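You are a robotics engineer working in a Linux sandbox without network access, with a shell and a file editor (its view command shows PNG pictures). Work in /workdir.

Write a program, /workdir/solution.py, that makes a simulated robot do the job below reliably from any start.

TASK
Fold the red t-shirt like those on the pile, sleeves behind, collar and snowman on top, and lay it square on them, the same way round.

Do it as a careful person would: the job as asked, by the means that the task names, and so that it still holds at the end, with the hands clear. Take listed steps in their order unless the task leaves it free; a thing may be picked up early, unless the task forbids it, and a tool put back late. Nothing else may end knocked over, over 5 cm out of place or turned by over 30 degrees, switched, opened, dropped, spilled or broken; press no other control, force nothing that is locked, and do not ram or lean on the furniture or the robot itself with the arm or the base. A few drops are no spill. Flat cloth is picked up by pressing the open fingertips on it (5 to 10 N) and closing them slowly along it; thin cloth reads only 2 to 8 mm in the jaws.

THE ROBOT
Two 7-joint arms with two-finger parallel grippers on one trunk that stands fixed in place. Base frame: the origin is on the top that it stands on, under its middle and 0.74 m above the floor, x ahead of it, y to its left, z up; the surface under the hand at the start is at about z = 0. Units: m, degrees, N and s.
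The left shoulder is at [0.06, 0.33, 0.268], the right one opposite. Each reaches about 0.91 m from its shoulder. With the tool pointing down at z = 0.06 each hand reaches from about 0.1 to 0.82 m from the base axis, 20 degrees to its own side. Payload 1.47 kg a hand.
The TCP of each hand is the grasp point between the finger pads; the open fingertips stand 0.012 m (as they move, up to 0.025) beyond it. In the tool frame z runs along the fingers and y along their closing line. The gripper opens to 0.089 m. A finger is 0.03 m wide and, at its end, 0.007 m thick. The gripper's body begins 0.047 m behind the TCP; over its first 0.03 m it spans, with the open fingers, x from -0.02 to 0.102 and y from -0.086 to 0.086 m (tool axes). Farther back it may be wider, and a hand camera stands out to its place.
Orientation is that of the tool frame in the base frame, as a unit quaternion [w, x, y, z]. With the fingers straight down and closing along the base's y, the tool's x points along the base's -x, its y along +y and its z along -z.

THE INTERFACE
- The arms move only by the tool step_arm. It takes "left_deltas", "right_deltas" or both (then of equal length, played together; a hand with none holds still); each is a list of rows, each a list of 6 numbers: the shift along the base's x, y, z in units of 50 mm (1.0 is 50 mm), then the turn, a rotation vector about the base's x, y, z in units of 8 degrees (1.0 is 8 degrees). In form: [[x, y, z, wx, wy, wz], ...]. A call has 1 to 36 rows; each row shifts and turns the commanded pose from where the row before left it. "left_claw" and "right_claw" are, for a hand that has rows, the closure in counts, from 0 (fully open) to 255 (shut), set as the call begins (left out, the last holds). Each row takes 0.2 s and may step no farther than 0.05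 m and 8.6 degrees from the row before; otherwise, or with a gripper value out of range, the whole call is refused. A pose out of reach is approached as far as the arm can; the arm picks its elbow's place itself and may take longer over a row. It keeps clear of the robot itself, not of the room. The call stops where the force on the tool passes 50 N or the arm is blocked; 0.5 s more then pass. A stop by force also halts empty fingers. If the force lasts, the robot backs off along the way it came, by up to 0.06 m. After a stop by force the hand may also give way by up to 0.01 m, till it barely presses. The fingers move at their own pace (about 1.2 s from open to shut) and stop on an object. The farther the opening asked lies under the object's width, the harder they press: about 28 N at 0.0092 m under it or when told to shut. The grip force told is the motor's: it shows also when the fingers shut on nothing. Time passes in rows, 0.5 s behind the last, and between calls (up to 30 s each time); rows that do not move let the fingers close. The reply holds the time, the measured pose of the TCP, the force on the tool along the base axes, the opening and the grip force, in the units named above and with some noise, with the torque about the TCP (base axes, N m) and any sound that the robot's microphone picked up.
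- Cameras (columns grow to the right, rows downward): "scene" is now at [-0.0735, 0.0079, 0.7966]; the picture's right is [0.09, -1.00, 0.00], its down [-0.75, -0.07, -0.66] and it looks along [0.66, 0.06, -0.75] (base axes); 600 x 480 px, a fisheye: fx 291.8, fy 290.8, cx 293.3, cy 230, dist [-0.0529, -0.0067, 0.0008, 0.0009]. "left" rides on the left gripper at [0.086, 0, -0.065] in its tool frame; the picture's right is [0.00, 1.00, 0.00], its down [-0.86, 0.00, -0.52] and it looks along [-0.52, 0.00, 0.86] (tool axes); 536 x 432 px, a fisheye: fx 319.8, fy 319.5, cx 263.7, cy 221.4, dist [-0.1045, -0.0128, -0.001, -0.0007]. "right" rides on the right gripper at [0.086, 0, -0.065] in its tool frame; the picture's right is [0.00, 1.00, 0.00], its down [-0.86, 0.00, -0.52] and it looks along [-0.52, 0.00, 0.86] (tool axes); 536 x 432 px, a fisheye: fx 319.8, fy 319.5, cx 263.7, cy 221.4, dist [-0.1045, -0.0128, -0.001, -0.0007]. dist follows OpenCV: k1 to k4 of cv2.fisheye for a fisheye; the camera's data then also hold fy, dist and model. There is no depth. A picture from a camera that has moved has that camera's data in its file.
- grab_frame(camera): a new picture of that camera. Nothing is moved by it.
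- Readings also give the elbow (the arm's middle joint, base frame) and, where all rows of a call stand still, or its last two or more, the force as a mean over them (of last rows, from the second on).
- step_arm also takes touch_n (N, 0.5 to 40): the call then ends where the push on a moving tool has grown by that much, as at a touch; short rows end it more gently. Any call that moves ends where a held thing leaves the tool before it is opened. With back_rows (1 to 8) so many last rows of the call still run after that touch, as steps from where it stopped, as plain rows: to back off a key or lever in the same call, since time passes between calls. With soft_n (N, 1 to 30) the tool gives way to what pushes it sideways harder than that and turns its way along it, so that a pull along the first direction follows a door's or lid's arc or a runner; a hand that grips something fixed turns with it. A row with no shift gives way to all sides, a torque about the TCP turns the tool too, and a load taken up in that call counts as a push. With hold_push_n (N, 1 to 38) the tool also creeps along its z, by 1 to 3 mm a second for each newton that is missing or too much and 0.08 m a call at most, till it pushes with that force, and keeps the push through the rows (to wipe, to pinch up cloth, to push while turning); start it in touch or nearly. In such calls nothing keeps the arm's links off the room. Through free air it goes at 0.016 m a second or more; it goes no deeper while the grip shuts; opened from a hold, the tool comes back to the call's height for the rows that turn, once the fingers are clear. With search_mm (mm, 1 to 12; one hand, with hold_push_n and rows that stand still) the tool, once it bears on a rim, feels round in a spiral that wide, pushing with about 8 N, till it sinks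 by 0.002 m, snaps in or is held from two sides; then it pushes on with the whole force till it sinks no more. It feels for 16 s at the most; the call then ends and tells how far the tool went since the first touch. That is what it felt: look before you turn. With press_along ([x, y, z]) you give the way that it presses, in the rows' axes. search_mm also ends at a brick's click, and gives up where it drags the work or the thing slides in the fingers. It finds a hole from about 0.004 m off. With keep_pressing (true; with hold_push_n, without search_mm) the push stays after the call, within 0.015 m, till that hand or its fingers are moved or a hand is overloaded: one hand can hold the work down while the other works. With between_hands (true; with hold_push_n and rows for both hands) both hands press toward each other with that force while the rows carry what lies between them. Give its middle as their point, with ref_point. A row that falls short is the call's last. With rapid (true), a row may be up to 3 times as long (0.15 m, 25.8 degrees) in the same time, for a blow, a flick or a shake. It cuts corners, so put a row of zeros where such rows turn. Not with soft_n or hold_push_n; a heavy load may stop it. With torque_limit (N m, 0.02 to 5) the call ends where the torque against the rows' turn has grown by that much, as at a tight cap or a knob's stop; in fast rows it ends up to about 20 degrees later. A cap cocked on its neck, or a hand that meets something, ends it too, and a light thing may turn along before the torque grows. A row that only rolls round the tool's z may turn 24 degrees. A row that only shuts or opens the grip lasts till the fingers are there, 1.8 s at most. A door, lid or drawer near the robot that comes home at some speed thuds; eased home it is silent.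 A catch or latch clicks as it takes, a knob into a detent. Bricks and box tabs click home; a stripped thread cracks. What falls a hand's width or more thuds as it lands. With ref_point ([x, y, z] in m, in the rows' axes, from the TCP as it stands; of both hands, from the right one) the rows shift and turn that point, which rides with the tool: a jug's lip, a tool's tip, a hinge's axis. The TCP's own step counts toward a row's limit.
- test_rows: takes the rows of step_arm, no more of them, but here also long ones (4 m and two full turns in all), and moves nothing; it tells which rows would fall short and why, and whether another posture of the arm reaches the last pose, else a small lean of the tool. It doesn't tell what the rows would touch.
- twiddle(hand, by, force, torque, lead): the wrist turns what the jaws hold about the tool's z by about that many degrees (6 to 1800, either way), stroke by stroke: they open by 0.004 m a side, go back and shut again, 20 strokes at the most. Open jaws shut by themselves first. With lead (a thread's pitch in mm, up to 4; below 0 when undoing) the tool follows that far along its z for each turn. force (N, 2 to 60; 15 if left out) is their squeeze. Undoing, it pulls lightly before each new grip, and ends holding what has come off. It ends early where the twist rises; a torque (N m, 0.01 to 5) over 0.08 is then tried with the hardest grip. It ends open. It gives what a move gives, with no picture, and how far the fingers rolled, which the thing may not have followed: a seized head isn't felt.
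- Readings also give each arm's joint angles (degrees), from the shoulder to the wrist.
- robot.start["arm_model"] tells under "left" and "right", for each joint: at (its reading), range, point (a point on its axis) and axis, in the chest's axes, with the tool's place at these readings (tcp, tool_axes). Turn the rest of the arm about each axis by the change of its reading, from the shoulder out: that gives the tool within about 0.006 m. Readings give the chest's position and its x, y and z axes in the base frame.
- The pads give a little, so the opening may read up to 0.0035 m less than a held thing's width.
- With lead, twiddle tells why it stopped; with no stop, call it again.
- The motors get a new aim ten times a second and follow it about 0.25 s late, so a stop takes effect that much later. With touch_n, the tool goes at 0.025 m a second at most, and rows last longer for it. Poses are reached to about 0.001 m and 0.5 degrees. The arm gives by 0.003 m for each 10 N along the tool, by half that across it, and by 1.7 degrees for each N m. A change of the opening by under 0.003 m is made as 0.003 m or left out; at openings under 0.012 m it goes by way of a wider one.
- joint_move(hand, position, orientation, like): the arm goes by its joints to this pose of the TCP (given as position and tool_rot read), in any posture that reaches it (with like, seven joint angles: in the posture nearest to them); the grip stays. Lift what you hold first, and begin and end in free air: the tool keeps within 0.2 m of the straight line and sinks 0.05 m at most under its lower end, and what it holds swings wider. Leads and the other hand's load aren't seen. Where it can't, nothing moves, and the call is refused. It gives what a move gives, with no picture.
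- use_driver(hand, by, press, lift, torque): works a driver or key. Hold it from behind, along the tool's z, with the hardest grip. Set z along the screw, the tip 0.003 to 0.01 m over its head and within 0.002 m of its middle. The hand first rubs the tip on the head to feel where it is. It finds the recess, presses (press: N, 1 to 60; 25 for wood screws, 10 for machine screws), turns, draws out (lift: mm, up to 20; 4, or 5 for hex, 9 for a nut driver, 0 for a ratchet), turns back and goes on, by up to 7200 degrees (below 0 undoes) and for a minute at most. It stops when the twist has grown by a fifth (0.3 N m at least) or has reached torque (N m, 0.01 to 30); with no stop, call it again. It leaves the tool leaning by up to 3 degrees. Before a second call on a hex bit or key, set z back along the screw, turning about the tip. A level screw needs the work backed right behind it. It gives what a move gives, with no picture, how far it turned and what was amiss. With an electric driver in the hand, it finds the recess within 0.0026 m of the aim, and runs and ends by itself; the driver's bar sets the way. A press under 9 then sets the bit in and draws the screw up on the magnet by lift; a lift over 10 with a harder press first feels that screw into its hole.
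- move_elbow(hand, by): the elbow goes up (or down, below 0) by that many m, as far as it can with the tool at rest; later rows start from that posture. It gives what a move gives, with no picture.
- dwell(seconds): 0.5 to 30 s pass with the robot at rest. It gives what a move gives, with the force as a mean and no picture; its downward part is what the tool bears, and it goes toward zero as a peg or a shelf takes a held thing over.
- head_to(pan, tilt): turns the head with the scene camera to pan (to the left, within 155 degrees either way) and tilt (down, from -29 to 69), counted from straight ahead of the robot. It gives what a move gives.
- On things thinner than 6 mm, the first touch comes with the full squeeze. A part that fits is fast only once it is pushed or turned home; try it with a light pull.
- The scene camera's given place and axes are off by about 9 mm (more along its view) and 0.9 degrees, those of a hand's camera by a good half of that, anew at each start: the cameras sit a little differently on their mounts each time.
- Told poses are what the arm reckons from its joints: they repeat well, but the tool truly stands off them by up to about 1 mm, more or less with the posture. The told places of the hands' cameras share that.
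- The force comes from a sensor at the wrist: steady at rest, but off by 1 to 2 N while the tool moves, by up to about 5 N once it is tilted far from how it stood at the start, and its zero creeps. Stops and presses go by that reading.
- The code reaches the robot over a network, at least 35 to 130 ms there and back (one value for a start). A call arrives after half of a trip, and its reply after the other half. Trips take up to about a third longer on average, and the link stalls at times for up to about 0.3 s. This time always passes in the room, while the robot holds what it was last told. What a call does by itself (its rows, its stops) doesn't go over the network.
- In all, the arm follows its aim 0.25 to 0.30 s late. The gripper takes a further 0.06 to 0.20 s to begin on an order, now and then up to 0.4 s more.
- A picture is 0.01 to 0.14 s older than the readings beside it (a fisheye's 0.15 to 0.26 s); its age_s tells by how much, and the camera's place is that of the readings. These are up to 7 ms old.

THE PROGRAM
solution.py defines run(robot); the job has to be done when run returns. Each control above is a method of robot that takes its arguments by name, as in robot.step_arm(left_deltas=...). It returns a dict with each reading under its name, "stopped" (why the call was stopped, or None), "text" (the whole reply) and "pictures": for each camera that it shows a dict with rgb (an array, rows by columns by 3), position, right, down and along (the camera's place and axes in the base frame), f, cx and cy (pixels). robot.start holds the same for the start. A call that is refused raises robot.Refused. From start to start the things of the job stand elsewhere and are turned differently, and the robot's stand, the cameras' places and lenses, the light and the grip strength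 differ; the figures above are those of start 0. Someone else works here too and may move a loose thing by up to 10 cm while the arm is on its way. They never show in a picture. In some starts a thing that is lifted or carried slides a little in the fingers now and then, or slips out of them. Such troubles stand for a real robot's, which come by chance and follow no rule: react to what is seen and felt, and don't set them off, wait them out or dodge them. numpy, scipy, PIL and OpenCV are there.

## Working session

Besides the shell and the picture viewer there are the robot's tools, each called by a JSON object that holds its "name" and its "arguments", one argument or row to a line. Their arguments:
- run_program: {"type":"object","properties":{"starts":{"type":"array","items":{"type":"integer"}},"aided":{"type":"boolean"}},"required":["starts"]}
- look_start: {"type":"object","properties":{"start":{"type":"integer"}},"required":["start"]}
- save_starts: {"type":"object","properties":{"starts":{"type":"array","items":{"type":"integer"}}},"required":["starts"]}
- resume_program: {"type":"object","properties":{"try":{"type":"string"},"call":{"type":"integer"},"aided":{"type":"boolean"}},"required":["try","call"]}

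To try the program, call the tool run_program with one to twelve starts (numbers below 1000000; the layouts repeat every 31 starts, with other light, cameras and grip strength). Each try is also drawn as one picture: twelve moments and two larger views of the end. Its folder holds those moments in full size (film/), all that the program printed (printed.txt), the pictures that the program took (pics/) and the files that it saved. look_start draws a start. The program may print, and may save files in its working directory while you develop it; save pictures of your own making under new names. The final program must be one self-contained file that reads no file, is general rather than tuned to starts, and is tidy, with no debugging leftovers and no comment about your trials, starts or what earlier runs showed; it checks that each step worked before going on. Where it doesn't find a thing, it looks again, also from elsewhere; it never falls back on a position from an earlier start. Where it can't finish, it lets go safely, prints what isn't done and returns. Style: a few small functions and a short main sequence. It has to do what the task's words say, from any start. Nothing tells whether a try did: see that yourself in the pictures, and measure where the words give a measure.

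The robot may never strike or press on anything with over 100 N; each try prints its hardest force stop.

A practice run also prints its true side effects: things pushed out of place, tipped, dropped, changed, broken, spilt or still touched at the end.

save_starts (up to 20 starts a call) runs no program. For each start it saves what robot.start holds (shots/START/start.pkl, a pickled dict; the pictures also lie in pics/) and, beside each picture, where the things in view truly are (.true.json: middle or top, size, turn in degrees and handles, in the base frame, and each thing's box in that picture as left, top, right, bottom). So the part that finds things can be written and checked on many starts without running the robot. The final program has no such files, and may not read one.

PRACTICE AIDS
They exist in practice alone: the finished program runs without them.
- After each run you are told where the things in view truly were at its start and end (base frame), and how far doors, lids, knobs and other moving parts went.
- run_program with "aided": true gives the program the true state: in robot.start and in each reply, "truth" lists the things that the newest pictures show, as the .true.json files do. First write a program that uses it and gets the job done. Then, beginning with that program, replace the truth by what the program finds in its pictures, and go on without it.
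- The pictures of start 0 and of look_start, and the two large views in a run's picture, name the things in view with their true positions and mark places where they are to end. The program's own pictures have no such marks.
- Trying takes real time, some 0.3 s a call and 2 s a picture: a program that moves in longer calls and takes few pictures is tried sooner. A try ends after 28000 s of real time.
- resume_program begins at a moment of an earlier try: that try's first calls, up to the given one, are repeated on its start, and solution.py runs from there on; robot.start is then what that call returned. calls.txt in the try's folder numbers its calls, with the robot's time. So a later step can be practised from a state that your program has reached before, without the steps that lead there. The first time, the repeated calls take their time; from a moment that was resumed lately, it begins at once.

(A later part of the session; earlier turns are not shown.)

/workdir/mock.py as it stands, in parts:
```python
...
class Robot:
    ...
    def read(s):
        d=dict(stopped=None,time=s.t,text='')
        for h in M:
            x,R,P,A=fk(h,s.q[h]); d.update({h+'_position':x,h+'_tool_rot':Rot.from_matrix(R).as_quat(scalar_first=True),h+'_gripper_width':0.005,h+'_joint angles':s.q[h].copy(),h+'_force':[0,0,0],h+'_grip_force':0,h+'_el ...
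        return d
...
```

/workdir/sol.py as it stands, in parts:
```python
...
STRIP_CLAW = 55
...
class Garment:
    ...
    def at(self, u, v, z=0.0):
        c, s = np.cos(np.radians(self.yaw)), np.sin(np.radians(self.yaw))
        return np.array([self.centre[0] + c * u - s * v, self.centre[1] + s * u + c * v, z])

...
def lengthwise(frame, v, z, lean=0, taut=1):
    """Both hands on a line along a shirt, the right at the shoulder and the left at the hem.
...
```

```bash
cd /workdir && cat sol.py
```

```text
"""Fold the red t-shirt and lay it square on the pile.

The shirt is lifted by its right fold line and laid down in a Z, which leaves both sides and sleeves beneath it.
The strip that remains is lifted by its middle and laid on the pile with the collar half on top.
"""
from contextlib import suppress
from dataclasses import dataclass, replace

import cv2
import numpy as np
from scipy import ndimage
from scipy.spatial.transform import Rotation

HANDS = ("left", "right")
SHOULDER = {"left": np.array([0.06, 0.33, 0.268]), "right": np.array([0.06, -0.33, 0.268])}
UPPER_ARM, FOREARM, WRIST_REACH = 0.298, 0.351, 0.63
WRIST_ROOM = 0.2  # how far the left wrist may go outward from its shoulder
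FINGERTIP = 0.025  # the shut fingertips stand this far beyond the TCP
CAMERA_IN_TOOL = np.array([0.086, 0.0, -0.065])
CAMERA_AXES = ("right", "down", "along")
CELL = 0.001
TABLE = np.stack(np.meshgrid(np.arange(-0.08, 0.6, CELL), np.arange(-0.5, 0.65, CELL), indexing="ij"), -1)
LOOKOUTS = np.array([[0.3, 0.0], [0.33, 0.3], [0.33, 0.42], [0.35, -0.12]])
BED = np.array([0.272, 0.012])  # where both hands reach all of the shirt
FLARE = 0.007  # a strip grows this much wider when it is folded in half
PRESS = 7  # N, for pinching up flat cloth
PINCH_TILTS, CARRY_TILTS = (-8, 18), (-20, 32)  # of the left and the right hand, across a strip
STRIP_CLAW = 55
ROUNDS = 6


class Trouble(Exception):
    """A step did not work."""


# ---------------------------------------------------------------- geometry

@dataclass
class Garment:
    """An outline seen from above; u runs from the collar to the hem or fold, v to the left of that."""
    centre: np.ndarray
    yaw: float
    length: float = 0.0
    width: float = 0.0
    span: float = 0.0
    motif: np.ndarray = None
    top: float = 0.0

    def at(self, u, v, z=0.0):
        c, s = np.cos(np.radians(self.yaw)), np.sin(np.radians(self.yaw))
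        return np.array([self.centre[0] + c * u - s * v, self.centre[1] + s * u + c * v, z])

    def local(self, points):
        c, s = np.cos(np.radians(self.yaw)), np.sin(np.radians(self.yaw))
        return (np.asarray(points)[..., :2] - self.centre) @ np.array([[c, -s], [s, c]])


def wrap(angle):
    return (angle + 180) % 360 - 180


def tool(heading, tilt=0.0, roll=0.0):
    """Fingers down, camera side toward heading; tilt points them that way, roll to the left of it."""
    return Rotation.from_euler("ZXY", [heading, roll, -tilt], degrees=True) * Rotation.from_euler("X", 180, degrees=True)


def by_tips(point, rotation):
    """The pose that puts the shut fingertips on a point."""
    return point - rotation.apply([0, 0, FINGERTIP]), rotation


def wrist(hand, pose):
    """The wrist's place, seen from the shoulder, at a pose of the tool."""
    along = pose[1].apply([0, 0, 1])
    gap = pose[0] - 0.247 * along - SHOULDER[hand]
    across = gap - (gap @ along) * along
    return gap - 0.076 * across / np.linalg.norm(across)


def elbow_up(hand, pose):
    """Rough joint angles for a pose, with the elbow right above the line from shoulder to wrist."""
    sign, (x, y, z), side = -1 if hand == "left" else 1, wrist(hand, pose), pose[1].apply([1, 0, 0])
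    reach = np.linalg.norm([x, y, z])
    bearing, heading, rise, lift, bend = np.degrees([
        np.arctan2(y, x), np.arctan2(side[1], side[0]), np.arcsin(z / reach),
        np.arccos(np.clip((UPPER_ARM ** 2 + reach ** 2 - FOREARM ** 2) / (2 * UPPER_ARM * reach), -1, 1)),
        np.arccos(np.clip((UPPER_ARM ** 2 + FOREARM ** 2 - reach ** 2) / (2 * UPPER_ARM * FOREARM), -1, 1))])
    shoulder, elbow = 80 - rise - lift, 203 - bend
    return np.array([sign * bearing, shoulder, 0, elbow, 0, 180 - shoulder - elbow, wrap(sign * (bearing - heading))]).tolist()


# ---------------------------------------------------------------- seeing

def from_above(picture, z):
    """The red, green and blue of a fisheye picture at every cell of the table, raised to height z."""
    rays = np.dstack([TABLE, np.full(TABLE.shape[:2], z)]) - picture["position"]
    x, y, depth = (rays @ picture[axis] for axis in CAMERA_AXES)
    radius = np.hypot(x, y) + 1e-9
    angle = np.arctan2(radius, depth)
    bent = np.where(angle < 1.3, angle * (1 + np.polyval([*picture["dist"][::-1], 0], angle ** 2)), 9.0)
    column, row = picture["cx"] + picture["f"] * bent * x / radius, picture["cy"] + picture["fy"] * bent * y / radius
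    view = cv2.remap(picture["rgb"], column.astype(np.float32), row.astype(np.float32), cv2.INTER_LINEAR)
    return cv2.GaussianBlur(view.astype(np.float32), (0, 0), 1).transpose(2, 0, 1)


def is_red(r, g, b):
    return ndimage.binary_opening((r > 1.45 * g) & (r > 1.3 * b) & (r > 25), iterations=2)


def outline(points, motif, yaw):
    """Fit a mirror axis to the points of a garment, starting from a rough yaw."""
    shape = Garment(points.mean(axis=0), yaw, motif=motif)
    for _ in range(4):
        u, v = shape.local(points).T
        stations = np.linspace(u.min() + 0.2 * np.ptp(u), u.max() - 0.08 * np.ptp(u), 30)
        cuts = [v[np.abs(u - station) < 2 * CELL] for station in stations]
        low, high = np.array([(cut.min(), cut.max()) for cut in cuts]).T
        width = np.median((high - low)[15:])
        plain = np.abs(high - low - width) <= max(0.01, np.median(np.abs(high - low - width)))
        slope, offset = np.polyfit(stations[plain], (low + high)[plain] / 2, 1)
        far = np.median([u[np.abs(v - k * width) < 2 * CELL].max(initial=0) for k in np.linspace(-0.3, 0.3, 7)])
        shape = replace(shape, centre=shape.at((u.min() + far) / 2, offset)[:2], length=far - u.min(),
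                        yaw=wrap(shape.yaw + np.degrees(np.arctan(slope))), width=width, span=np.ptp(v))
    return shape


def garments(picture, z):
    """Every red garment with a snowman on top, taken to lie at height z."""
    r, g, b = from_above(picture, z)
    red = is_red(r, g, b)
    labels = ndimage.label(red)[0]
    found = []
    for label in 1 + np.flatnonzero(np.bincount(labels.ravel())[1:] * CELL ** 2 > 0.01):
        body = ndimage.binary_fill_holes(labels == label)
        holes, count = ndimage.label(body & ~red)
        if not count:
            continue
        snowman = ndimage.binary_fill_holes(holes == 1 + np.bincount(holes.ravel())[1:].argmax())
        earmuffs = snowman & (g > 1.15 * r) & (g > 1.1 * b)
        if snowman.sum() * CELL ** 2 < 0.002 or earmuffs.sum() < 10:
            continue
        motif = TABLE[snowman].mean(axis=0)
        axis = np.linalg.eigh(np.cov(TABLE[snowman].T))[1][:, 1]
        axis *= np.sign(axis @ (motif - TABLE[earmuffs].mean(axis=0)))
        found.append(replace(outline(TABLE[body], motif, np.degrees(np.arctan2(axis[1], axis[0]))), top=z))
    return found


def nearest(picture, z, place):
    found = [shape for shape in garments(picture, z) if np.linalg.norm(shape.centre - place) < 0.14]
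    if not found:
        raise Trouble("no shirt with a snowman where one was expected")
    return min(found, key=lambda shape: np.linalg.norm(shape.centre - place))


def parallax(pictures, z, place, leeway):
    """The shift of the camera, along the columns of leeway(picture), that makes all views agree on the snowman's place."""
    motifs = [nearest(picture, z, place).motif for picture in pictures]
    terms = []
    for picture, motif in zip(pictures, motifs):
        slope, shifts = (motif - picture["position"][:2]) / (z - picture["position"][2]), leeway(picture)
        terms.append(np.c_[np.eye(2), np.outer(slope, shifts[2]) - shifts[:2]])
    fit = np.linalg.lstsq(np.vstack(terms), np.concatenate(motifs), rcond=None)[0]
    if np.abs(np.vstack(terms) @ fit - np.concatenate(motifs)).max() > 0.005 or np.abs(fit[2:]).max() > 0.05:
        raise Trouble("the views of a shirt disagree")
    return fit[2:]


def camera_axes(picture):
    return np.array([picture[axis] for axis in CAMERA_AXES]).T


# ---------------------------------------------------------------- moving

class Rig:
    """The robot with its latest readings."""

    def __init__(self, robot):
        self.robot, self.now = robot, robot.start
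        self.camera_error = np.zeros(3)
        self.trail = []  # the poses passed since the cloth was pinched

    def call(self, name, **arguments):
        try:
            self.now = getattr(self.robot, name)(**arguments)
        except self.robot.Refused as refusal:
            raise Trouble(f"{name} was refused: {refusal}") from refusal
        if self.now["stopped"]:
            raise Trouble(f"{name} was stopped: {self.now['stopped']}")

    def pose(self, hand):
        return np.array(self.now[hand + "_position"]), Rotation.from_quat(self.now[hand + "_tool_rot"], scalar_first=True)

    def picture(self, camera):
        picture = self.robot.grab_frame(camera=camera)["pictures"][camera]
        if camera == "left":
            picture["position"] = picture["position"] + camera_axes(picture) @ self.camera_error
        return picture

    def move(self, *poses, step=0.025, claw=None):
        """Go through poses, each a dict from hand to (position, rotation)."""
        last = {hand: self.pose(hand) for hand in poses[0]}
        rows = {hand: [] for hand in last}
        for pose in poses:
            legs = {hand: (pose[hand][0] - last[hand][0], (pose[hand][1] * last[hand][1].inv()).as_rotvec(degrees=True))
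                    for hand in last}
            count = 1 + int(max(max(np.linalg.norm(a) / step, np.linalg.norm(b) / 8) for a, b in legs.values()))
            for hand, (shift, turn) in legs.items():
                rows[hand] += [(np.r_[shift / 0.05, turn / 8] / count).tolist()] * count
            last = pose
        claws = {} if claw is None else {hand + "_claw": claw for hand in rows}
        for first in range(0, len(next(iter(rows.values()))), 36):
            self.call("step_arm", **{hand + "_deltas": rows[hand][first:first + 36] for hand in rows}, **claws)
        if max(np.linalg.norm(self.pose(hand)[0] - last[hand][0]) for hand in last) > 0.015:
            raise Trouble("a hand fell short of its aim")
        if self.trail:
            self.trail += poses

    def stay(self, rows, claw=None, **options):
        claws = {} if claw is None else {hand + "_claw": claw for hand in HANDS}
        self.call("step_arm", **{hand + "_deltas": [[0] * 6] * rows for hand in HANDS}, **claws, **options)

    def swing(self, hand, pose):
        """Go by the joints to a pose in free air, with the elbow up and so clear of the wall behind."""
        self.call("joint_move", hand=hand, position=pose[0].tolist(),
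                  orientation=pose[1].as_quat(scalar_first=True).tolist(), like=elbow_up(hand, pose))

    def pinch(self):
        """Press the open fingertips of both hands on the cloth and shut them along it."""
        self.stay(7, hold_push_n=PRESS, press_along=[0, 0, -1])
        self.stay(1, claw=255, hold_push_n=PRESS, press_along=[0, 0, -1])
        self.check_hold()
        self.trail = [{hand: self.pose(hand) for hand in HANDS}]

    def check_hold(self):
        if min(self.now[hand + "_gripper_width"] for hand in HANDS) < 0.0015:
            raise Trouble("a hand holds no cloth")

    def release(self):
        self.trail = []
        self.stay(1, claw=170)


def park(rig):
    """Take both hands out of the scene camera's view of the table, and open them."""
    rig.swing("right", (np.array([0.36, -0.3, 0.27]), tool(0)))
    rig.swing("left", (np.array([0.42, 0.08, 0.33]), tool(90)))
    rig.stay(1, claw=0)


def let_go(rig):
    """Take what the hands hold back the way it came, open them and rise."""
    for pose in rig.trail[::-1]:
        with suppress(Trouble):
            rig.move(pose)
    with suppress(Trouble):
        rig.release()
    poses = {hand: rig.pose(hand) for hand in HANDS}
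    with suppress(Trouble):
        rig.move({hand: (np.r_[place[:2], max(place[2], 0.18)], rotation) for hand, (place, rotation) in poses.items()})


# ---------------------------------------------------------------- looking

def look_down(rig, place, height, heading=90, roll=0):
    """A picture by the left hand's camera from above a place."""
    rotation = tool(heading, 20, roll)
    rig.swing("left", (np.r_[place, height] - rotation.apply(CAMERA_IN_TOOL), rotation))
    rig.call("dwell", seconds=0.5)
    return rig.picture("left")


def search(rig, scene, z, wanted, name):
    """A rough outline of a garment, from the scene picture or else from one lookout of the hand after another."""
    for lookout in (None, *LOOKOUTS):
        picture = scene if lookout is None else look_down(rig, lookout, 0.46, roll=15)
        for shape in filter(wanted, garments(picture, z)):
            return shape
    raise Trouble(f"the {name} was not found")


def calibrate(rig, scene):
    """Learn how far the hand's camera sits from its told place, from three views of the flat shirt."""
    place = search(rig, scene, 0.003, lambda shape: shape.length > 0.3, "shirt").centre
    views = (-90, 0), (90, 0.16), (90, 0)
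    pictures = [look_down(rig, place + [0, shift], 0.48, heading) for heading, shift in views]
    rig.camera_error += parallax(pictures, 0.003, place, camera_axes)


def measure_pile(rig, place, top=0.05):
    """The pile's outline and height, from two views."""
    pictures = [look_down(rig, place + shift, 0.44, roll=20) for shift in ([0.06, -0.09], [0.05, 0.04])]
    top -= parallax(pictures, top, place, lambda picture: np.eye(3)[:, 2:])[0]
    return replace(nearest(pictures[1], top - 0.008, place), top=top)


def find_pile(rig, scene):
    rough = search(rig, scene, 0.05, lambda shape: shape.length < 0.3 and np.linalg.norm(shape.centre - BED) > 0.12, "pile")
    return measure_pile(rig, rough.centre)


def find_shirt(rig, scene, pile):
    rough = search(rig, scene, 0.003, lambda shape: np.linalg.norm(shape.centre - pile.centre) > 0.12, "shirt")
    return nearest(look_down(rig, rough.centre, 0.48), 0.003 if rough.span > 0.3 else 0.012, rough.centre)


def has_moved(rig, scene, *shapes):
    """Whether the table shows now where the earlier scene picture had one of these garments."""
    picture = rig.picture("scene")
    for shape in shapes:
        before, (r, _, b) = from_above(scene, shape.top), from_above(picture, shape.top)
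        cloth = is_red(*before)
        table_r, _, table_b = np.median(before[:, ~cloth & (np.linalg.norm(TABLE - BED, axis=-1) < 0.25)], axis=1)
        near = (np.abs(shape.local(TABLE)) < [shape.length / 2 + 0.04, shape.span / 2 + 0.04]).all(axis=-1)
        bared = near & cloth & (b * table_r > 0.87 * table_b * r) & (b > 0.4 * table_b)
        if ndimage.binary_opening(bared, iterations=2).sum() * CELL ** 2 > 0.0006:
            return True
    return False


def report(rig, pile):
    """Compare the outline of the grown pile with the one that it had."""
    stack = measure_pile(rig, pile.centre, pile.top)
    if stack.top < pile.top + 0.01:
        raise Trouble("the pile has not grown")
    excess = max(stack.length - pile.length, stack.span - pile.span, abs(stack.local(stack.motif)[1]))
    if excess > 0.025:
        print(f"Not done: the shirt lies folded on the pile, but is out of square by {100 * excess:.1f} cm.")
    else:
        print("Done: the shirt lies folded on the pile.")


# ---------------------------------------------------------------- folding

def lengthwise(frame, v, z, lean=0, taut=1):
    """Both hands on a line along a shirt, the right at the shoulder and the left at the hem.

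    taut spreads them, so that the cloth hangs flat; lean turns the fingers toward the cloth that trails them.
    """
    shoulder, hem = 0.045 - frame.length / 2, frame.length / 2 - 0.025 + 0.003 * taut
    return {"right": (frame.at(shoulder, v, z), tool(frame.yaw, -15, 12 * lean)),
            "left": (frame.at(hem, v, z), tool(frame.yaw, 10 * taut, 30 * lean))}


def crosswise(frame, u, z, roll=0, tilts=CARRY_TILTS):
    """The fingertips of both hands on a line across a strip.

    The left hand tilts less where its wrist would near the side wall; the right rolls less where its reach demands it.
    """
    side, heading = max(0.08, frame.width / 2), frame.yaw + 90
    lefts = (by_tips(frame.at(u, side - 0.026, z), tool(heading, eased, roll)) for eased in range(tilts[0], 6))
    rights = (by_tips(frame.at(u, 0.03 - side, z - 0.002), tool(heading, tilts[1], eased)) for eased in np.arange(roll, -31, -1))
    left = next((pose for pose in lefts if wrist("left", pose)[1] < WRIST_ROOM), None)
    right = next((pose for pose in rights if np.linalg.norm(wrist("right", pose)) < WRIST_REACH), None)
    if not (left and right):
        raise Trouble("the pile is out of the hands' reach")
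    return {"left": left, "right": right}


def lift_by_side(rig, scene, shirt, width):
    """Pinch the flat shirt at both ends of its right fold line and begin to raise it."""
    crease = 0.004 - width / 2
    for hand in HANDS:
        rig.swing(hand, lengthwise(shirt, crease, 0.14, taut=0)[hand])
    rig.move(lengthwise(shirt, crease, 0.034, taut=0), claw=135)
    if has_moved(rig, scene, shirt):
        raise Trouble("the shirt has been moved")
    rig.pinch()
    rig.move(lengthwise(shirt, crease, 0.05, taut=0), lengthwise(shirt, crease + 0.03, 0.12))
    rig.check_hold()


def lay_in_z(rig, shirt, width):
    """Drag the left side down flat going left, then lay the body over it going right, drawing the right side in beneath."""
    bed, hanging = replace(shirt, centre=BED, yaw=0.0), (shirt.span + width) / 2
    end, upright = 0.01 - width / 2, width + 0.029
    turn = end + upright
    rig.move(lengthwise(bed, -0.04, 0.22), lengthwise(bed, turn - 0.25, hanging + 0.02))
    rig.check_hold()
    rig.move(lengthwise(bed, turn, upright), step=0.015)
    rig.move(lengthwise(bed, turn - 0.51 * width, 0.83 * width, lean=1), lengthwise(bed, turn - 0.82 * width, 0.075, lean=1),
             lengthwise(bed, end, 0.045, lean=1), step=0.015)
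    rig.check_hold()
    rig.release()
    rig.move(lengthwise(bed, end - 0.015, 0.085, lean=1), lengthwise(bed, end, 0.16))


def lift_by_middle(rig, scene, strip, pile):
    """Pinch the strip across its middle and begin to raise it; the growing tilt keeps its sides from swinging out."""
    fold = 0.005
    above, on, off = (crosswise(strip, fold, z, tilts=PINCH_TILTS) for z in (0.075, 0.011, 0.025))
    rig.swing("left", (strip.at(fold, 0.12, 0.16), tool(strip.yaw + 90, -5)))
    rig.swing("right", crosswise(strip, fold, 0.137, tilts=(0, 10))["right"])
    rig.move(above, on, claw=STRIP_CLAW)
    if has_moved(rig, scene, strip, pile):
        raise Trouble("the shirt or the pile has been moved")
    rig.pinch()
    rig.move(off, crosswise(strip, fold, 0.095), step=0.02)
    rig.check_hold()


def route(strip, pile):
    """The poses that take the hanging strip from above its place to above the pile's collar edge."""
    def station(share, u, roll):
        frame = replace(strip, centre=strip.centre + share * (pile.centre - strip.centre),
                        yaw=strip.yaw + share * wrap(pile.yaw - strip.yaw))
        return crosswise(frame, u, pile.top + strip.length / 2 + 0.005, roll)

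    edge = 0.01 - pile.length / 2
    return [station(0, 0.008, 0), station(0.4, 0, 28), station(0.8, edge / 2, 55), station(1, edge, 55)]


def carry(rig, scene, strip, pile):
    """Take the strip to the pile; if that has been moved meanwhile, go back, look and aim anew. Give the pile."""
    rig.move(*route(strip, pile))
    if has_moved(rig, scene, pile):
        rig.move(*reversed(route(strip, pile)))
        before, after = (nearest(picture, pile.top, pile.centre) for picture in (scene, rig.picture("scene")))
        pile = replace(pile, centre=pile.centre + after.motif - before.motif)
        rig.move(*route(strip, pile))
    rig.check_hold()
    return pile


def lay_on_pile(rig, strip, pile):
    """Lower the hanging ends at the pile's collar edge and drape the strip over it in an arc to the opposite edge."""
    goal = replace(pile, centre=pile.at(0, -0.004)[:2], width=strip.width)
    edge, end = -pile.length / 2, pile.length / 2 - 0.026
    with suppress(Trouble):  # beside the left shoulder the hands may have to stop a little short of the edge
        rig.move(*(crosswise(goal, edge - 0.0155, pile.top + z, 55) for z in (0.17, 0.14)), step=0.012)
    arc = [crosswise(goal, edge + 0.14 * np.sin(a), pile.top + 0.02 + 0.125 * np.cos(a), 55 - 20 * np.sin(a))
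           for a in np.radians([10, 30, 50, 70])]
    rig.move(*arc, crosswise(goal, end, pile.top + 0.025, 35), step=0.012)
    rig.check_hold()
    rig.release()
    rig.move(crosswise(goal, end + 0.02, pile.top + 0.065, 35), crosswise(goal, end + 0.005, pile.top + 0.125, 20), step=0.02)
    rig.move({"right": (np.array([0.35, -0.05, 0.25]), tool(90, 20))}, step=0.04)


def run(robot):
    """In each round, look at the shirt and the pile and take the step that the shirt's shape calls for."""
    rig = Rig(robot)
    for _ in range(ROUNDS):
        try:
            rig.call("head_to", pan=10, tilt=65)
            park(rig)
            scene = rig.picture("scene")
            if not rig.camera_error.any():
                calibrate(rig, scene)
            pile = find_pile(rig, scene)
            shirt = find_shirt(rig, scene, pile)
            if shirt.length > 1.8 * pile.length and shirt.span > 2.2 * pile.span:
                lift_by_side(rig, scene, shirt, pile.span - FLARE)
                lay_in_z(rig, shirt, pile.span - FLARE)
            elif shirt.length > 1.8 * pile.length and shirt.span < 1.3 * pile.span:
                lift_by_middle(rig, scene, shirt, pile)
                pile = carry(rig, scene, shirt, pile)
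                lay_on_pile(rig, shirt, pile)
                park(rig)
                return report(rig, pile)
            else:
                raise Trouble("the shirt lies neither flat nor as a straight strip")
        except Trouble as trouble:
            print("Trouble:", trouble)
            let_go(rig)
    with suppress(Trouble):
        park(rig)
    print("Not done: the shirt does not lie folded on the pile.")
```

```bash
cd /workdir && cat cfg.py build.py bp.sh e_pat.py; cat uv.py; cat pr.py; ls
```

```text
COMMON=dict(FLARE=0.011,CARRY_TILTS=(-20,33),STRIP_CLAW=0)
VARIANTS={}
TRACE=['nearest','measure_pile']
import sys,pickle,glob,os
keys={tuple(pickle.load(open(f,'rb'))['head pan, tilt']):int(f.split('/')[1]) for f in glob.glob('shots/*/start.pkl')}
cfg=open('cfg.py').read()
open('solution.py','w').write(open('sol.py').read()+open('harness.py').read()+f'KEYS={keys}\n'+cfg)
compile(open('solution.py').read(),'s','exec')
cat sol.py harness.py e_pat.py > solution.py; echo "Q=dict($1)" >> solution.py
def run(robot):
    spy=_Spy(robot); rig=Rig(spy); rig.now=robot.start
    pile=Garment(np.array(Q['c']),Q['yaw'],0.189,0.165,0.174,top=0.06)
    def snap(tag):
        rig.swing("right", (np.array([0.36, -0.3, 0.27]), tool(0)))
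        p=look_down(rig,pile.centre+[0.05,0.04],0.44,roll=20); s=nearest(p,0.075,pile.centre); print(tag,_fmt(s))
    rig.swing("left", (np.array([0.42, 0.2, 0.33]), tool(90)))
    park(rig)
    def P_(u,v,z): return {'right':by_tips(pile.at(u,v,pile.top+z),tool(pile.yaw+Q['head'],Q['tilt'],Q['roll']))}
    rig.swing("left", (np.array([0.45, 0.42, 0.33]), tool(90)))
    rig.swing('right',P_(Q['u'],-0.13,0.1)['right'])
    rig.move(P_(Q['u'],-0.125,Q['z']),claw=Q['claw'])
    rig.picture('right')
    rig.move(P_(Q['u'],Q['v'],Q['z']),step=0.008); print(rig.now['right_force'])
    rig.picture('right')
    rig.move(P_(Q['u'],-0.125,Q['z']+0.005),P_(Q['u'],-0.13,0.1),step=0.015)
    snap('after')
"""top views of the end of tries: python3 uv.py NNN [starts]"""
import sys,glob,json,numpy as np,cv2,geo
from k3 import piles
ims=[]; R_=0.001
ds=sorted(glob.glob(f'runs/{sys.argv[1]}_start*'),key=lambda d:(d[:8],int(d.split('start')[1])))
if len(sys.argv)>2: ds=[d for d in ds if d.split('start')[1] in sys.argv[2:]]
if len(ds)<=8: R_=0.00075
for d in ds:
    n=int(d.split('start')[1]); c,al=piles[n%31]
    c=np.array(c); R=np.array([[np.cos(np.radians(al)),-np.sin(np.radians(al))],[np.sin(np.radians(al)),np.cos(np.radians(al))]])
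    best=None
    for f in sorted(glob.glob(d+'/pics/*left.png'))[::-1][:2]:
        p=geo.load(f); e=np.linalg.norm(np.array(p['position'][:2])-c)
        if best is None or e<best[0]-0.02: best=(e,p)
    p=best[1]; s=np.arange(0.15,-0.15,-R_); U,V=np.meshgrid(s,s,indexing='ij')
    XY=np.stack([U,V],-1)@R.T+c; uv=geo.project(p,np.dstack([XY,np.full_like(U,0.078)])).astype(np.float32)
    im=cv2.remap(p['rgb'],uv[...,0],uv[...,1],cv2.INTER_CUBIC)
    px=lambda u,v:(int((0.15-v)/R_),int((0.15-u)/R_))
    cv2.rectangle(im,px(.0995,.09),px(-.0995,-.09),(255,255,0),1); cv2.rectangle(im,px(.1245,.115),px(-.1245,-.115),(0,255,255),1)
    cv2.putText(im,d[5:],(3,14),0,0.5,(255,255,255),1); ims.append(im)
cols=min(4,len(ims))
while len(ims)%cols: ims.append(ims[0]*0)
geo.save('tmp/e.png',np.vstack([np.hstack(ims[i:i+cols]) for i in range(0,len(ims),cols)]))
"""edge profiles (mm, from the snowman's axis) of strip and bundle"""
import sys,glob,json,numpy as np,cv2,geo,sol
from k3 import piles
from scipy import ndimage
def load(f):
    p=geo.load(f); j=json.load(open(f[:-3]+'json'))
    return p
def prof(p,c,al,z,half):
    R=np.array([[np.cos(np.radians(al)),-np.sin(np.radians(al))],[np.sin(np.radians(al)),np.cos(np.radians(al))]])
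    su=np.arange(-half,half,0.001); sv=np.arange(-0.14,0.14,0.001); U,V=np.meshgrid(su,sv,indexing='ij')
    uv=geo.project(p,np.dstack([np.stack([U,V],-1)@R.T+c,np.full_like(U,z)])).astype(np.float32)
    r,g,b=cv2.GaussianBlur(cv2.remap(p['rgb'],uv[...,0],uv[...,1],cv2.INTER_LINEAR).astype(np.float32),(0,0),1).transpose(2,0,1)
    red=sol.is_red(r,g,b); lab=ndimage.label(red)[0]; body=ndimage.binary_fill_holes(lab==1+np.bincount(lab.ravel())[1:].argmax())
    h=ndimage.label(body&~red)[0]; sn=h==1+np.bincount(h.ravel())[1:].argmax()
    return U,V,body,(U[sn].mean(),V[sn].mean())
def edges(U,V,body,u0,us):
    return [(V[(abs(U-u0-u)<0.004)&body].max(),V[(abs(U-u0-u)<0.004)&body].min()) for u in us]
def one(d):
    n=int(d.split('start')[1]); c,al=piles[n%31]; c=np.array(c); fs=sorted(glob.glob(d+'/pics/*left.png'))
    p=min((geo.load(f) for f in fs[::-1][:2]),key=lambda p:np.linalg.norm(np.array(p['position'][:2])-c))
    U,V,body,m=prof(p,c,al,0.076,0.14); E=np.array(edges(U,V,body,m[0],[0.055,0.02,-0.02,-0.055,-0.08]))
    ext=[U[body].min(),U[body].max(),V[body].max(),V[body].min()]
    rect=cv2.minAreaRect(np.c_[U[body],V[body]].astype(np.float32)*1000); fill=body.sum()/np.prod(rect[1])
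    out='L '+' '.join('%d'%round(1000*x) for x in E[:,0])+' R '+' '.join('%d'%round(-1000*x) for x in E[:,1])+' | u %d %d'%tuple(np.round(1000*np.array(ext[:2])))+' m %d %d'%(1000*m[0],1000*m[1])+' fill %.2f'%fill
    for f in fs[::-1]:
        j=json.load(open(f[:-3]+'json'))
        if abs(j['position'][2]-0.48)<0.008 and j['along'][2]<-0.97 and int(f.split('/')[-1][:3])>36:
            U,V,body,m=prof(geo.load(f),np.array([0.272,0.012]),0,0.012,0.24); S=np.array(edges(U,V,body,m[0],[0.25,0.085,-0.08]))-m[1]
            out+=' | strip L '+' '.join('%d'%round(1000*x) for x in S[:,0])+' R '+' '.join('%d'%round(-1000*x) for x in S[:,1]); break
    return out,E
if __name__=='__main__':
  for pat in sys.argv[1:]:
    A=[]
    for d in sorted(glob.glob(f'runs/{pat}_start*'),key=lambda d:int(d.split('start')[1])):
        t=open(d+'/printed.txt').read()
        if 'does not lie' in t or 'Done' not in t and 'Not done' not in t: continue
        try: o,E=one(d); print(d[5:].replace('_start','_').ljust(7),o); A.append(E)
        except Exception as e: print(d,'?',e)
    A=np.array(A)*1000; print('   mean L',A[...,0].mean(0).round(),'R',-A[...,1].mean(0).round(),'flare sd',(A[:,-1]-A[:,0]).std(0).round(1))
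__pycache__
bp.sh
build.py
bx.sh
cfg.py
col.py
cor.py
dry.py
e1.py
e2.py
e3.py
e4.py
e5.py
e_a.py
e_b.py
e_c.py
e_d.py
e_pat.py
ev.py
exp.py
fp.py
geo.py
gf.py
gw.py
harness.py
hm.py
k2.py
k3.py
k4.py
k5.py
k6.py
k7.py
kin.py
lib.py
mk.sh
mo.py
mock.py
mont.py
pics
pr.py
runs
shots
side.sh
sol.py
sol_v1.py
sol_v2.py
sol_v3.py
sol_v4.py
sol_v5.py
sol_v6.py
solution.py
st.py
start0
strips.py
sv.py
tk.py
tmp
ts.py
uv.py
v1.py
v2.py
xs.py
```

{"name": "resume_program", "arguments": {
  "try": "051_start20",
  "call": 82
}}

```text
start 20: the program ran to its end; ended at 152 s after 15 calls; force stops 0; side effects: none; picture: runs/052_start20/film.png
truly, at the start (base frame, m): red t-shirt middle [0.255, -0.03, 0.002], its own corners (two of the hem, then the upper outer ends) [[0.473, -0.163, 0.002], [0.446, 0.137, 0.003], [0.134, 0.19, 0.003], [0.174, -0.269, 0.003]], the middle of its top edge [0.076, -0.046, 0.002], 100% lying open; folded red t-shirt middle [0.28, 0.35, 0.051], turned 112.0 degrees; folded red t-shirt middle [0.279, 0.354, 0.03], turned 113.0 degrees; folded red t-shirt middle [0.276, 0.345, 0.01], turned 110.0 degrees; yarn peg middle [0.253, -0.52, 0.065], turned 90.0 degrees; yarn peg middle [0.197, -0.52, 0.065], turned 90.0 degrees; yarn peg middle [0.253, -0.575, 0.065], turned 90.0 degrees
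truly, at the end (base frame, m): red t-shirt middle [0.296, 0.357, 0.073], its own corners (two of the hem, then the upper outer ends) [[0.231, 0.275, 0.069], [0.186, 0.36, 0.07], [0.285, 0.311, 0.069], [0.246, 0.394, 0.076]], the middle of its top edge [0.202, 0.318, 0.067], 27% lying open; folded red t-shirt middle [0.28, 0.35, 0.051], turned 112.0 degrees; yarn peg middle [0.253, -0.52, 0.065], turned 90.0 degrees; folded red t-shirt middle [0.279, 0.354, 0.03], turned 113.0 degrees; yarn peg middle [0.197, -0.52, 0.065], turned 90.0 degrees; folded red t-shirt middle [0.276, 0.345, 0.01], turned 110.0 degrees; yarn peg middle [0.253, -0.575, 0.065], turned 90.0 degrees; yarn peg middle [0.197, -0.575, 0.065], turned 90.0 degrees; peg block middle [0.225, -0.59, 0.015], turned 90.0 degrees; swift arm middle [0.37, -0.63, 0.008], turned 90.0 degrees
[0.3, 0.1, 0.2]
after c=[0.276, 0.349] yaw=21.2 L=0.198 W=0.163 span=0.171 motif=[0.02, -0.003] top=0.075
```

```bash
cd /workdir && python3 uv.py 051 20 && cp tmp/e.png tmp/e0.png && python3 uv.py 052 && python3 -c "
import cv2,numpy as np
a=cv2.imread('tmp/e0.png');b=cv2.imread('tmp/e.png')
cv2.imwrite('tmp/e1.png',np.hstack([a,b]))"; python3 pr.py 052; ls runs/052_start20/pics
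```

```text
101_scene.json
101_scene.png
110_right.json
110_right.png
112_right.json
112_right.png
118_left.json
118_left.pngTraceback (most recent call last):
  File "/workdir/pr.py", line 39, in <module>
    A=np.array(A)*1000; print('   mean L',A[...,0].mean(0).round(),'R',-A[...,1].mean(0).round(),'flare sd',(A[:,-1]-A[:,0]).std(0).round(1))
                                          ~^^^^^^^
IndexError: index 0 is out of bounds for axis 0 with size 0
```

View /workdir/tmp/e1.png

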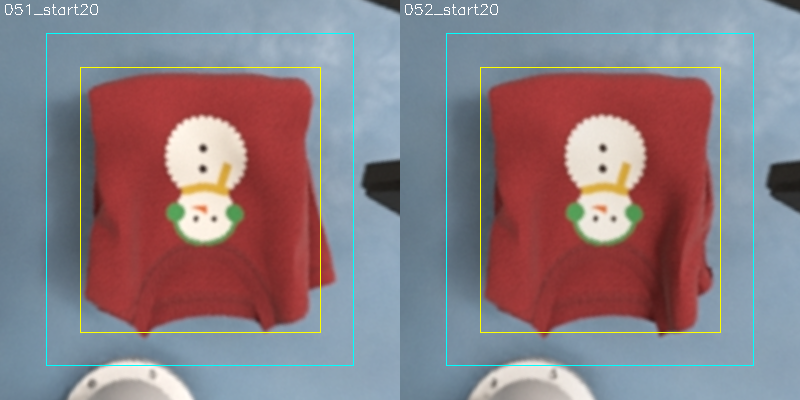

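```bash
cd /workdir && cp sol.py sol_v7.py && python3 - <<'EOF'
s=open('sol.py').read()
def rep(a,b):
    global s
    assert s.count(a)==1,(a,s.count(a))
    s=s.replace(a,b)
rep('''FLARE = 0.007  # a strip grows this much wider when it is folded in half
''','''FLARE = 0.011  # a strip grows this much wider when it is folded in half
TAPER = np.array([0.0, 0.01])  # the right fold line runs this far inward at the shoulder and the hem, to hide the hem
''')
rep('(-8, 18), (-20, 32)','(-8, 18), (-20, 33)')
rep('STRIP_CLAW = 55\n','')
rep('claw=STRIP_CLAW','claw=0')
rep('''    taut spreads them, so that the cloth hangs flat; lean turns the fingers toward the cloth that trails them.
    """
''','''    v and z are given for both or for each. taut spreads the hands, so that the cloth hangs flat; lean turns the
    fingers toward the cloth that trails them.
    """
    v, z = np.broadcast_to(v, 2), np.broadcast_to(z, 2)
''')
rep('frame.at(shoulder, v, z)','frame.at(shoulder, v[0], z[0])')
rep('frame.at(hem, v, z)','frame.at(hem, v[1], z[1])')
rep('crease = 0.004 - width / 2','crease = 0.004 - width / 2 + TAPER')
rep('''    end, upright = 0.01 - width / 2, width + 0.029
''','''    end, body = 0.01 - width / 2 + TAPER, width - TAPER
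    upright = body + 0.029
''')
rep('turn - 0.51 * width, 0.83 * width, lean=1), lengthwise(bed, turn - 0.82 * width,','turn - 0.51 * body, 0.83 * body, lean=1), lengthwise(bed, turn - 0.82 * body,')
rep('pile.length / 2 - 0.026','pile.length / 2 - 0.032')
open('sol.py','w').write(s)
EOF
cat harness.py; cat > cfg.py <<'EOF'
COMMON=dict()
VARIANTS={}
TRACE=['nearest','measure_pile']
EOF
python3 build.py && python3 dry.py 1 20 2>&1 | tail -20; python3 pr.py 051
```

```text
# ================= development harness =================
import time as _time
def log(*a):
    with open('log.txt','a') as f: print(*a,file=f)
def _fmt(g):
    return f"c={np.round(g.centre,3).tolist()} yaw={g.yaw:.1f} L={g.length:.3f} W={g.width:.3f} span={g.span:.3f} motif={np.round(g.local(g.motif),3).tolist()} top={g.top:.3f}"
class _Spy:
    def __init__(s,r): s.r=r; s.start=r.start; s.Refused=r.Refused; s.n=0; s.snap=False; s.seen=set()
    def truth(s,l):
        for t in l.get('truth',[]):
            if t['name']=='red t-shirt': log('   T',*[f'{k}={t[k]}'.replace(', ',',') for k in t if k not in('name','box','lies_open')])
        f=[t for t in l.get('truth',[]) if t['name'].startswith('folded') and t['centre'][2]>0.045]
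        if f and getattr(s,'pl',None)!=f[0]['centre']: s.pl=f[0]['centre']; log('   PILE',[f[0]['centre'][:2],f[0]['yaw']-90])
    def __getattr__(s,name):
        def f(**k):
            s.n+=1
            try: l=getattr(s.r,name)(**k)
            except s.Refused as e: log(s.n,name,'REFUSED',e); raise
            if name=='test_rows': log(s.n,name,l['text']); return l
            if name not in('grab_frame','dwell'):
                log(s.n,name,'t=%.1f'%l['time'],l['stopped'] or '',*[f"| {h[0]} {np.round(l[h+'_position'],3).tolist()} Fx{l[h+'_force'][0]} Fz{l[h+'_force'][2]} w{l[h+'_gripper_width']} g{l[h+'_grip_force']} q{np.round(l[h+'_joint angles']).astype(int).tolist()}".replace(', ',',') for h in HANDS])
                for ln in l['text'].split('\n'):
                    if (':' not in ln or 'hardest' in ln or 'short' in ln or 'row' in ln) and ln not in s.seen: log('    !',ln); s.seen.add(ln)
            if s.snap and name=='step_arm' and max(l[h+'_gripper_width'] for h in HANDS)<0.035:
                for c in s.snap: s.n+=1; m=s.r.grab_frame(camera=c)
                s.truth(m)
            return l
        return f
def _trace(name):
    f=globals()[name]
    def g(*a,**k):
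        r=f(*a,**k)
        for x in (r if isinstance(r,(list,tuple)) else [r]):
            if isinstance(x,Garment) and x.motif is not None: log('  ',name,_fmt(x))
        if name=='parallax': log('   parallax',np.round(r,4))
        return r
    globals()[name]=g
_run=run
def run(robot):
    t=_time.time(); spy=_Spy(robot)
    key=tuple(robot.start['head pan, tilt'])
    v=dict(COMMON,**VARIANTS.get(KEYS.get(key),{})); log('variant',v)
    spy.snap=v.pop('snap',False)
    for k,x in v.items():
        if 'P' in globals() and k in P: P[k]=x
        else: globals()[k]=x
    crosswise.__defaults__=(0,CARRY_TILTS)
    for n in TRACE:
        if n in globals(): _trace(n)
    faults(globals().get('FAULT'))
    if 'truth' in robot.start: stages(spy)
    try: _run(spy)
    except Exception as e:
        import traceback; log(traceback.format_exc()); print('CRASH',repr(e)[:100]); return
    spy.truth(robot.grab_frame(camera='scene'))
    log('real',round(_time.time()-t))

def after(spy):
    try:
        rig=Rig(spy); rig.now=spy.dwell(seconds=0.5)
        c=np.array(spy.pl[:2]); rig.swing('right',(np.r_[c+[0,-0.24],0.2],tool(90,55))); rig.move({'right':(np.r_[c+[0,-0.2],0.06],tool(90,60))}); rig.picture('right')
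    except Exception as e: log('after',e)

def faults(kind):
    G=globals(); n=[0]
    def once(name,cond,act):
        f=G[name]
        def g(*a,**k):
            if not n[0] and cond(*a,**k): n[0]=1; log('FAULT',kind); return act(f,*a,**k)
            return f(*a,**k)
        G[name]=g
    if kind=='hover': once('has_moved',lambda rig,*a:bool(rig.trail),lambda *a:True)
    if kind=='strip': once('has_moved',lambda rig,sc,*a:len(a)==2,lambda *a:True)
    if kind=='flat': once('has_moved',lambda *a:True,lambda *a:True)
    def boom(*a,**k): raise Trouble('forced')
    if kind=='lift': once('lay_in_z',lambda *a:True,boom)
    if kind=='lift2': once('carry',lambda *a:True,boom)
    if kind=='late': once('lay_on_pile',lambda *a:True,boom)

def stages(spy):
    G=globals()
    def mark(rig,tag,g=None):
        t=[t for t in spy.r.grab_frame(camera='left')['truth'] if t['name']=='red t-shirt']
        if not t: return
        t=t[0]
        if g is None:
            l,r=rig.pose('left'),rig.pose('right'); l=l[0]+l[1].apply([0,0,FINGERTIP]); r=r[0]+r[1].apply([0,0,FINGERTIP])
            g=Garment((l+r)[:2]/2,np.degrees(np.arctan2(*(l-r)[1::-1]))-90); g.centre=g.at(0,-0.0025)[:2]
        log('   S',tag,[[*np.round(1000*g.local(p)).astype(int).tolist(),round(1000*p[2])] for p in [*t['own_corners'],t['neck']]])
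    f1,f2,f3,mv=G['lift_by_middle'],G['carry'],G['lay_on_pile'],Rig.move
    def lift(rig,scene,strip,pile): mark(rig,'strip',strip); f1(rig,scene,strip,pile)
    def carry(rig,scene,strip,pile):
        R=route(strip,pile); rig.move(R[0]); mark(rig,'up'); p=f2(rig,scene,strip,pile); mark(rig,'roll'); return p
    def lay(rig,strip,pile):
        def move(s,*poses,**k):
            if len(poses)<4: return mv(s,*poses,**k)
            mv(s,*poses[:2],**k); mark(s,'a2',pile); mv(s,*poses[2:-1],**k); mark(s,'a4',pile); mv(s,poses[-1],**k)
        Rig.move=move; f3(rig,strip,pile); Rig.move=mv; mark(rig,'end',pile)
    G['lift_by_middle'],G['carry'],G['lay_on_pile']=lift,carry,lay
1 [0.25, 0.424] -20.0 t=102 {'arms': (0.013, 51)}
20 [0.28, 0.35] 22.0 t=101 {'lside': (0.03, 59), 'arms': (0.013, 51)}
051_1   L 84 85 88 87 88 R 79 75 83 93 92 | u -88 113 m 29 0 fill 0.85 | strip L 87 83 72 R 72 75 73
051_9   L 88 86 89 92 90 R 86 82 90 94 96 | u -96 106 m 28 -4 fill 0.90 | strip L 101 94 83 R 76 77 76
051_10  L 81 82 85 85 85 R 79 81 82 82 82 | u -90 105 m 26 -5 fill 0.92 | strip L 82 84 71 R 73 75 76
051_18  L 86 88 91 97 98 R 76 71 74 76 76 | u -93 103 m 26 0 fill 0.89 | strip L 88 92 76 R 66 70 75
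051_20  L 83 79 80 84 86 R 84 80 88 98 100 | u -102 95 m 15 -3 fill 0.84 | strip L 96 91 76 R 65 71 75
051_24  L 77 81 83 84 84 R 78 79 85 88 88 | u -89 105 m 31 -9 fill 0.89 | strip L 84 83 67 R 70 70 72
051_29  L 82 81 83 82 82 R 81 80 83 85 87 | u -92 107 m 28 -5 fill 0.89 | strip L 98 92 68 R 65 71 74
051_32  L 88 89 94 102 92 R 81 83 84 87 86 | u -89 109 m 23 -6 fill 0.88 | strip L 97 94 79 R 68 72 78
051_33  L 93 95 99 98 101 R 75 68 69 69 68 | u -93 101 m 26 3 fill 0.90 | strip L 86 91 80 R 71 73 74
051_55  L 82 84 86 86 86 R 87 81 87 95 101 | u -84 119 m 38 -2 fill 0.88 | strip L 97 89 75 R 76 77 79
051_72  L 85 88 91 90 90 R 82 78 81 81 79 | u -92 109 m 30 -1 fill 0.92 | strip L 88 88 71 R 68 73 78
051_78  L 87 81 83 83 83 R 79 82 90 93 92 | u -91 109 m 29 -10 fill 0.90 | strip L 94 92 82 R 71 74 75
   mean L [85. 85. 88. 89. 89.] R [81. 78. 83. 87. 87.] flare sd [3.8 7. ]
```

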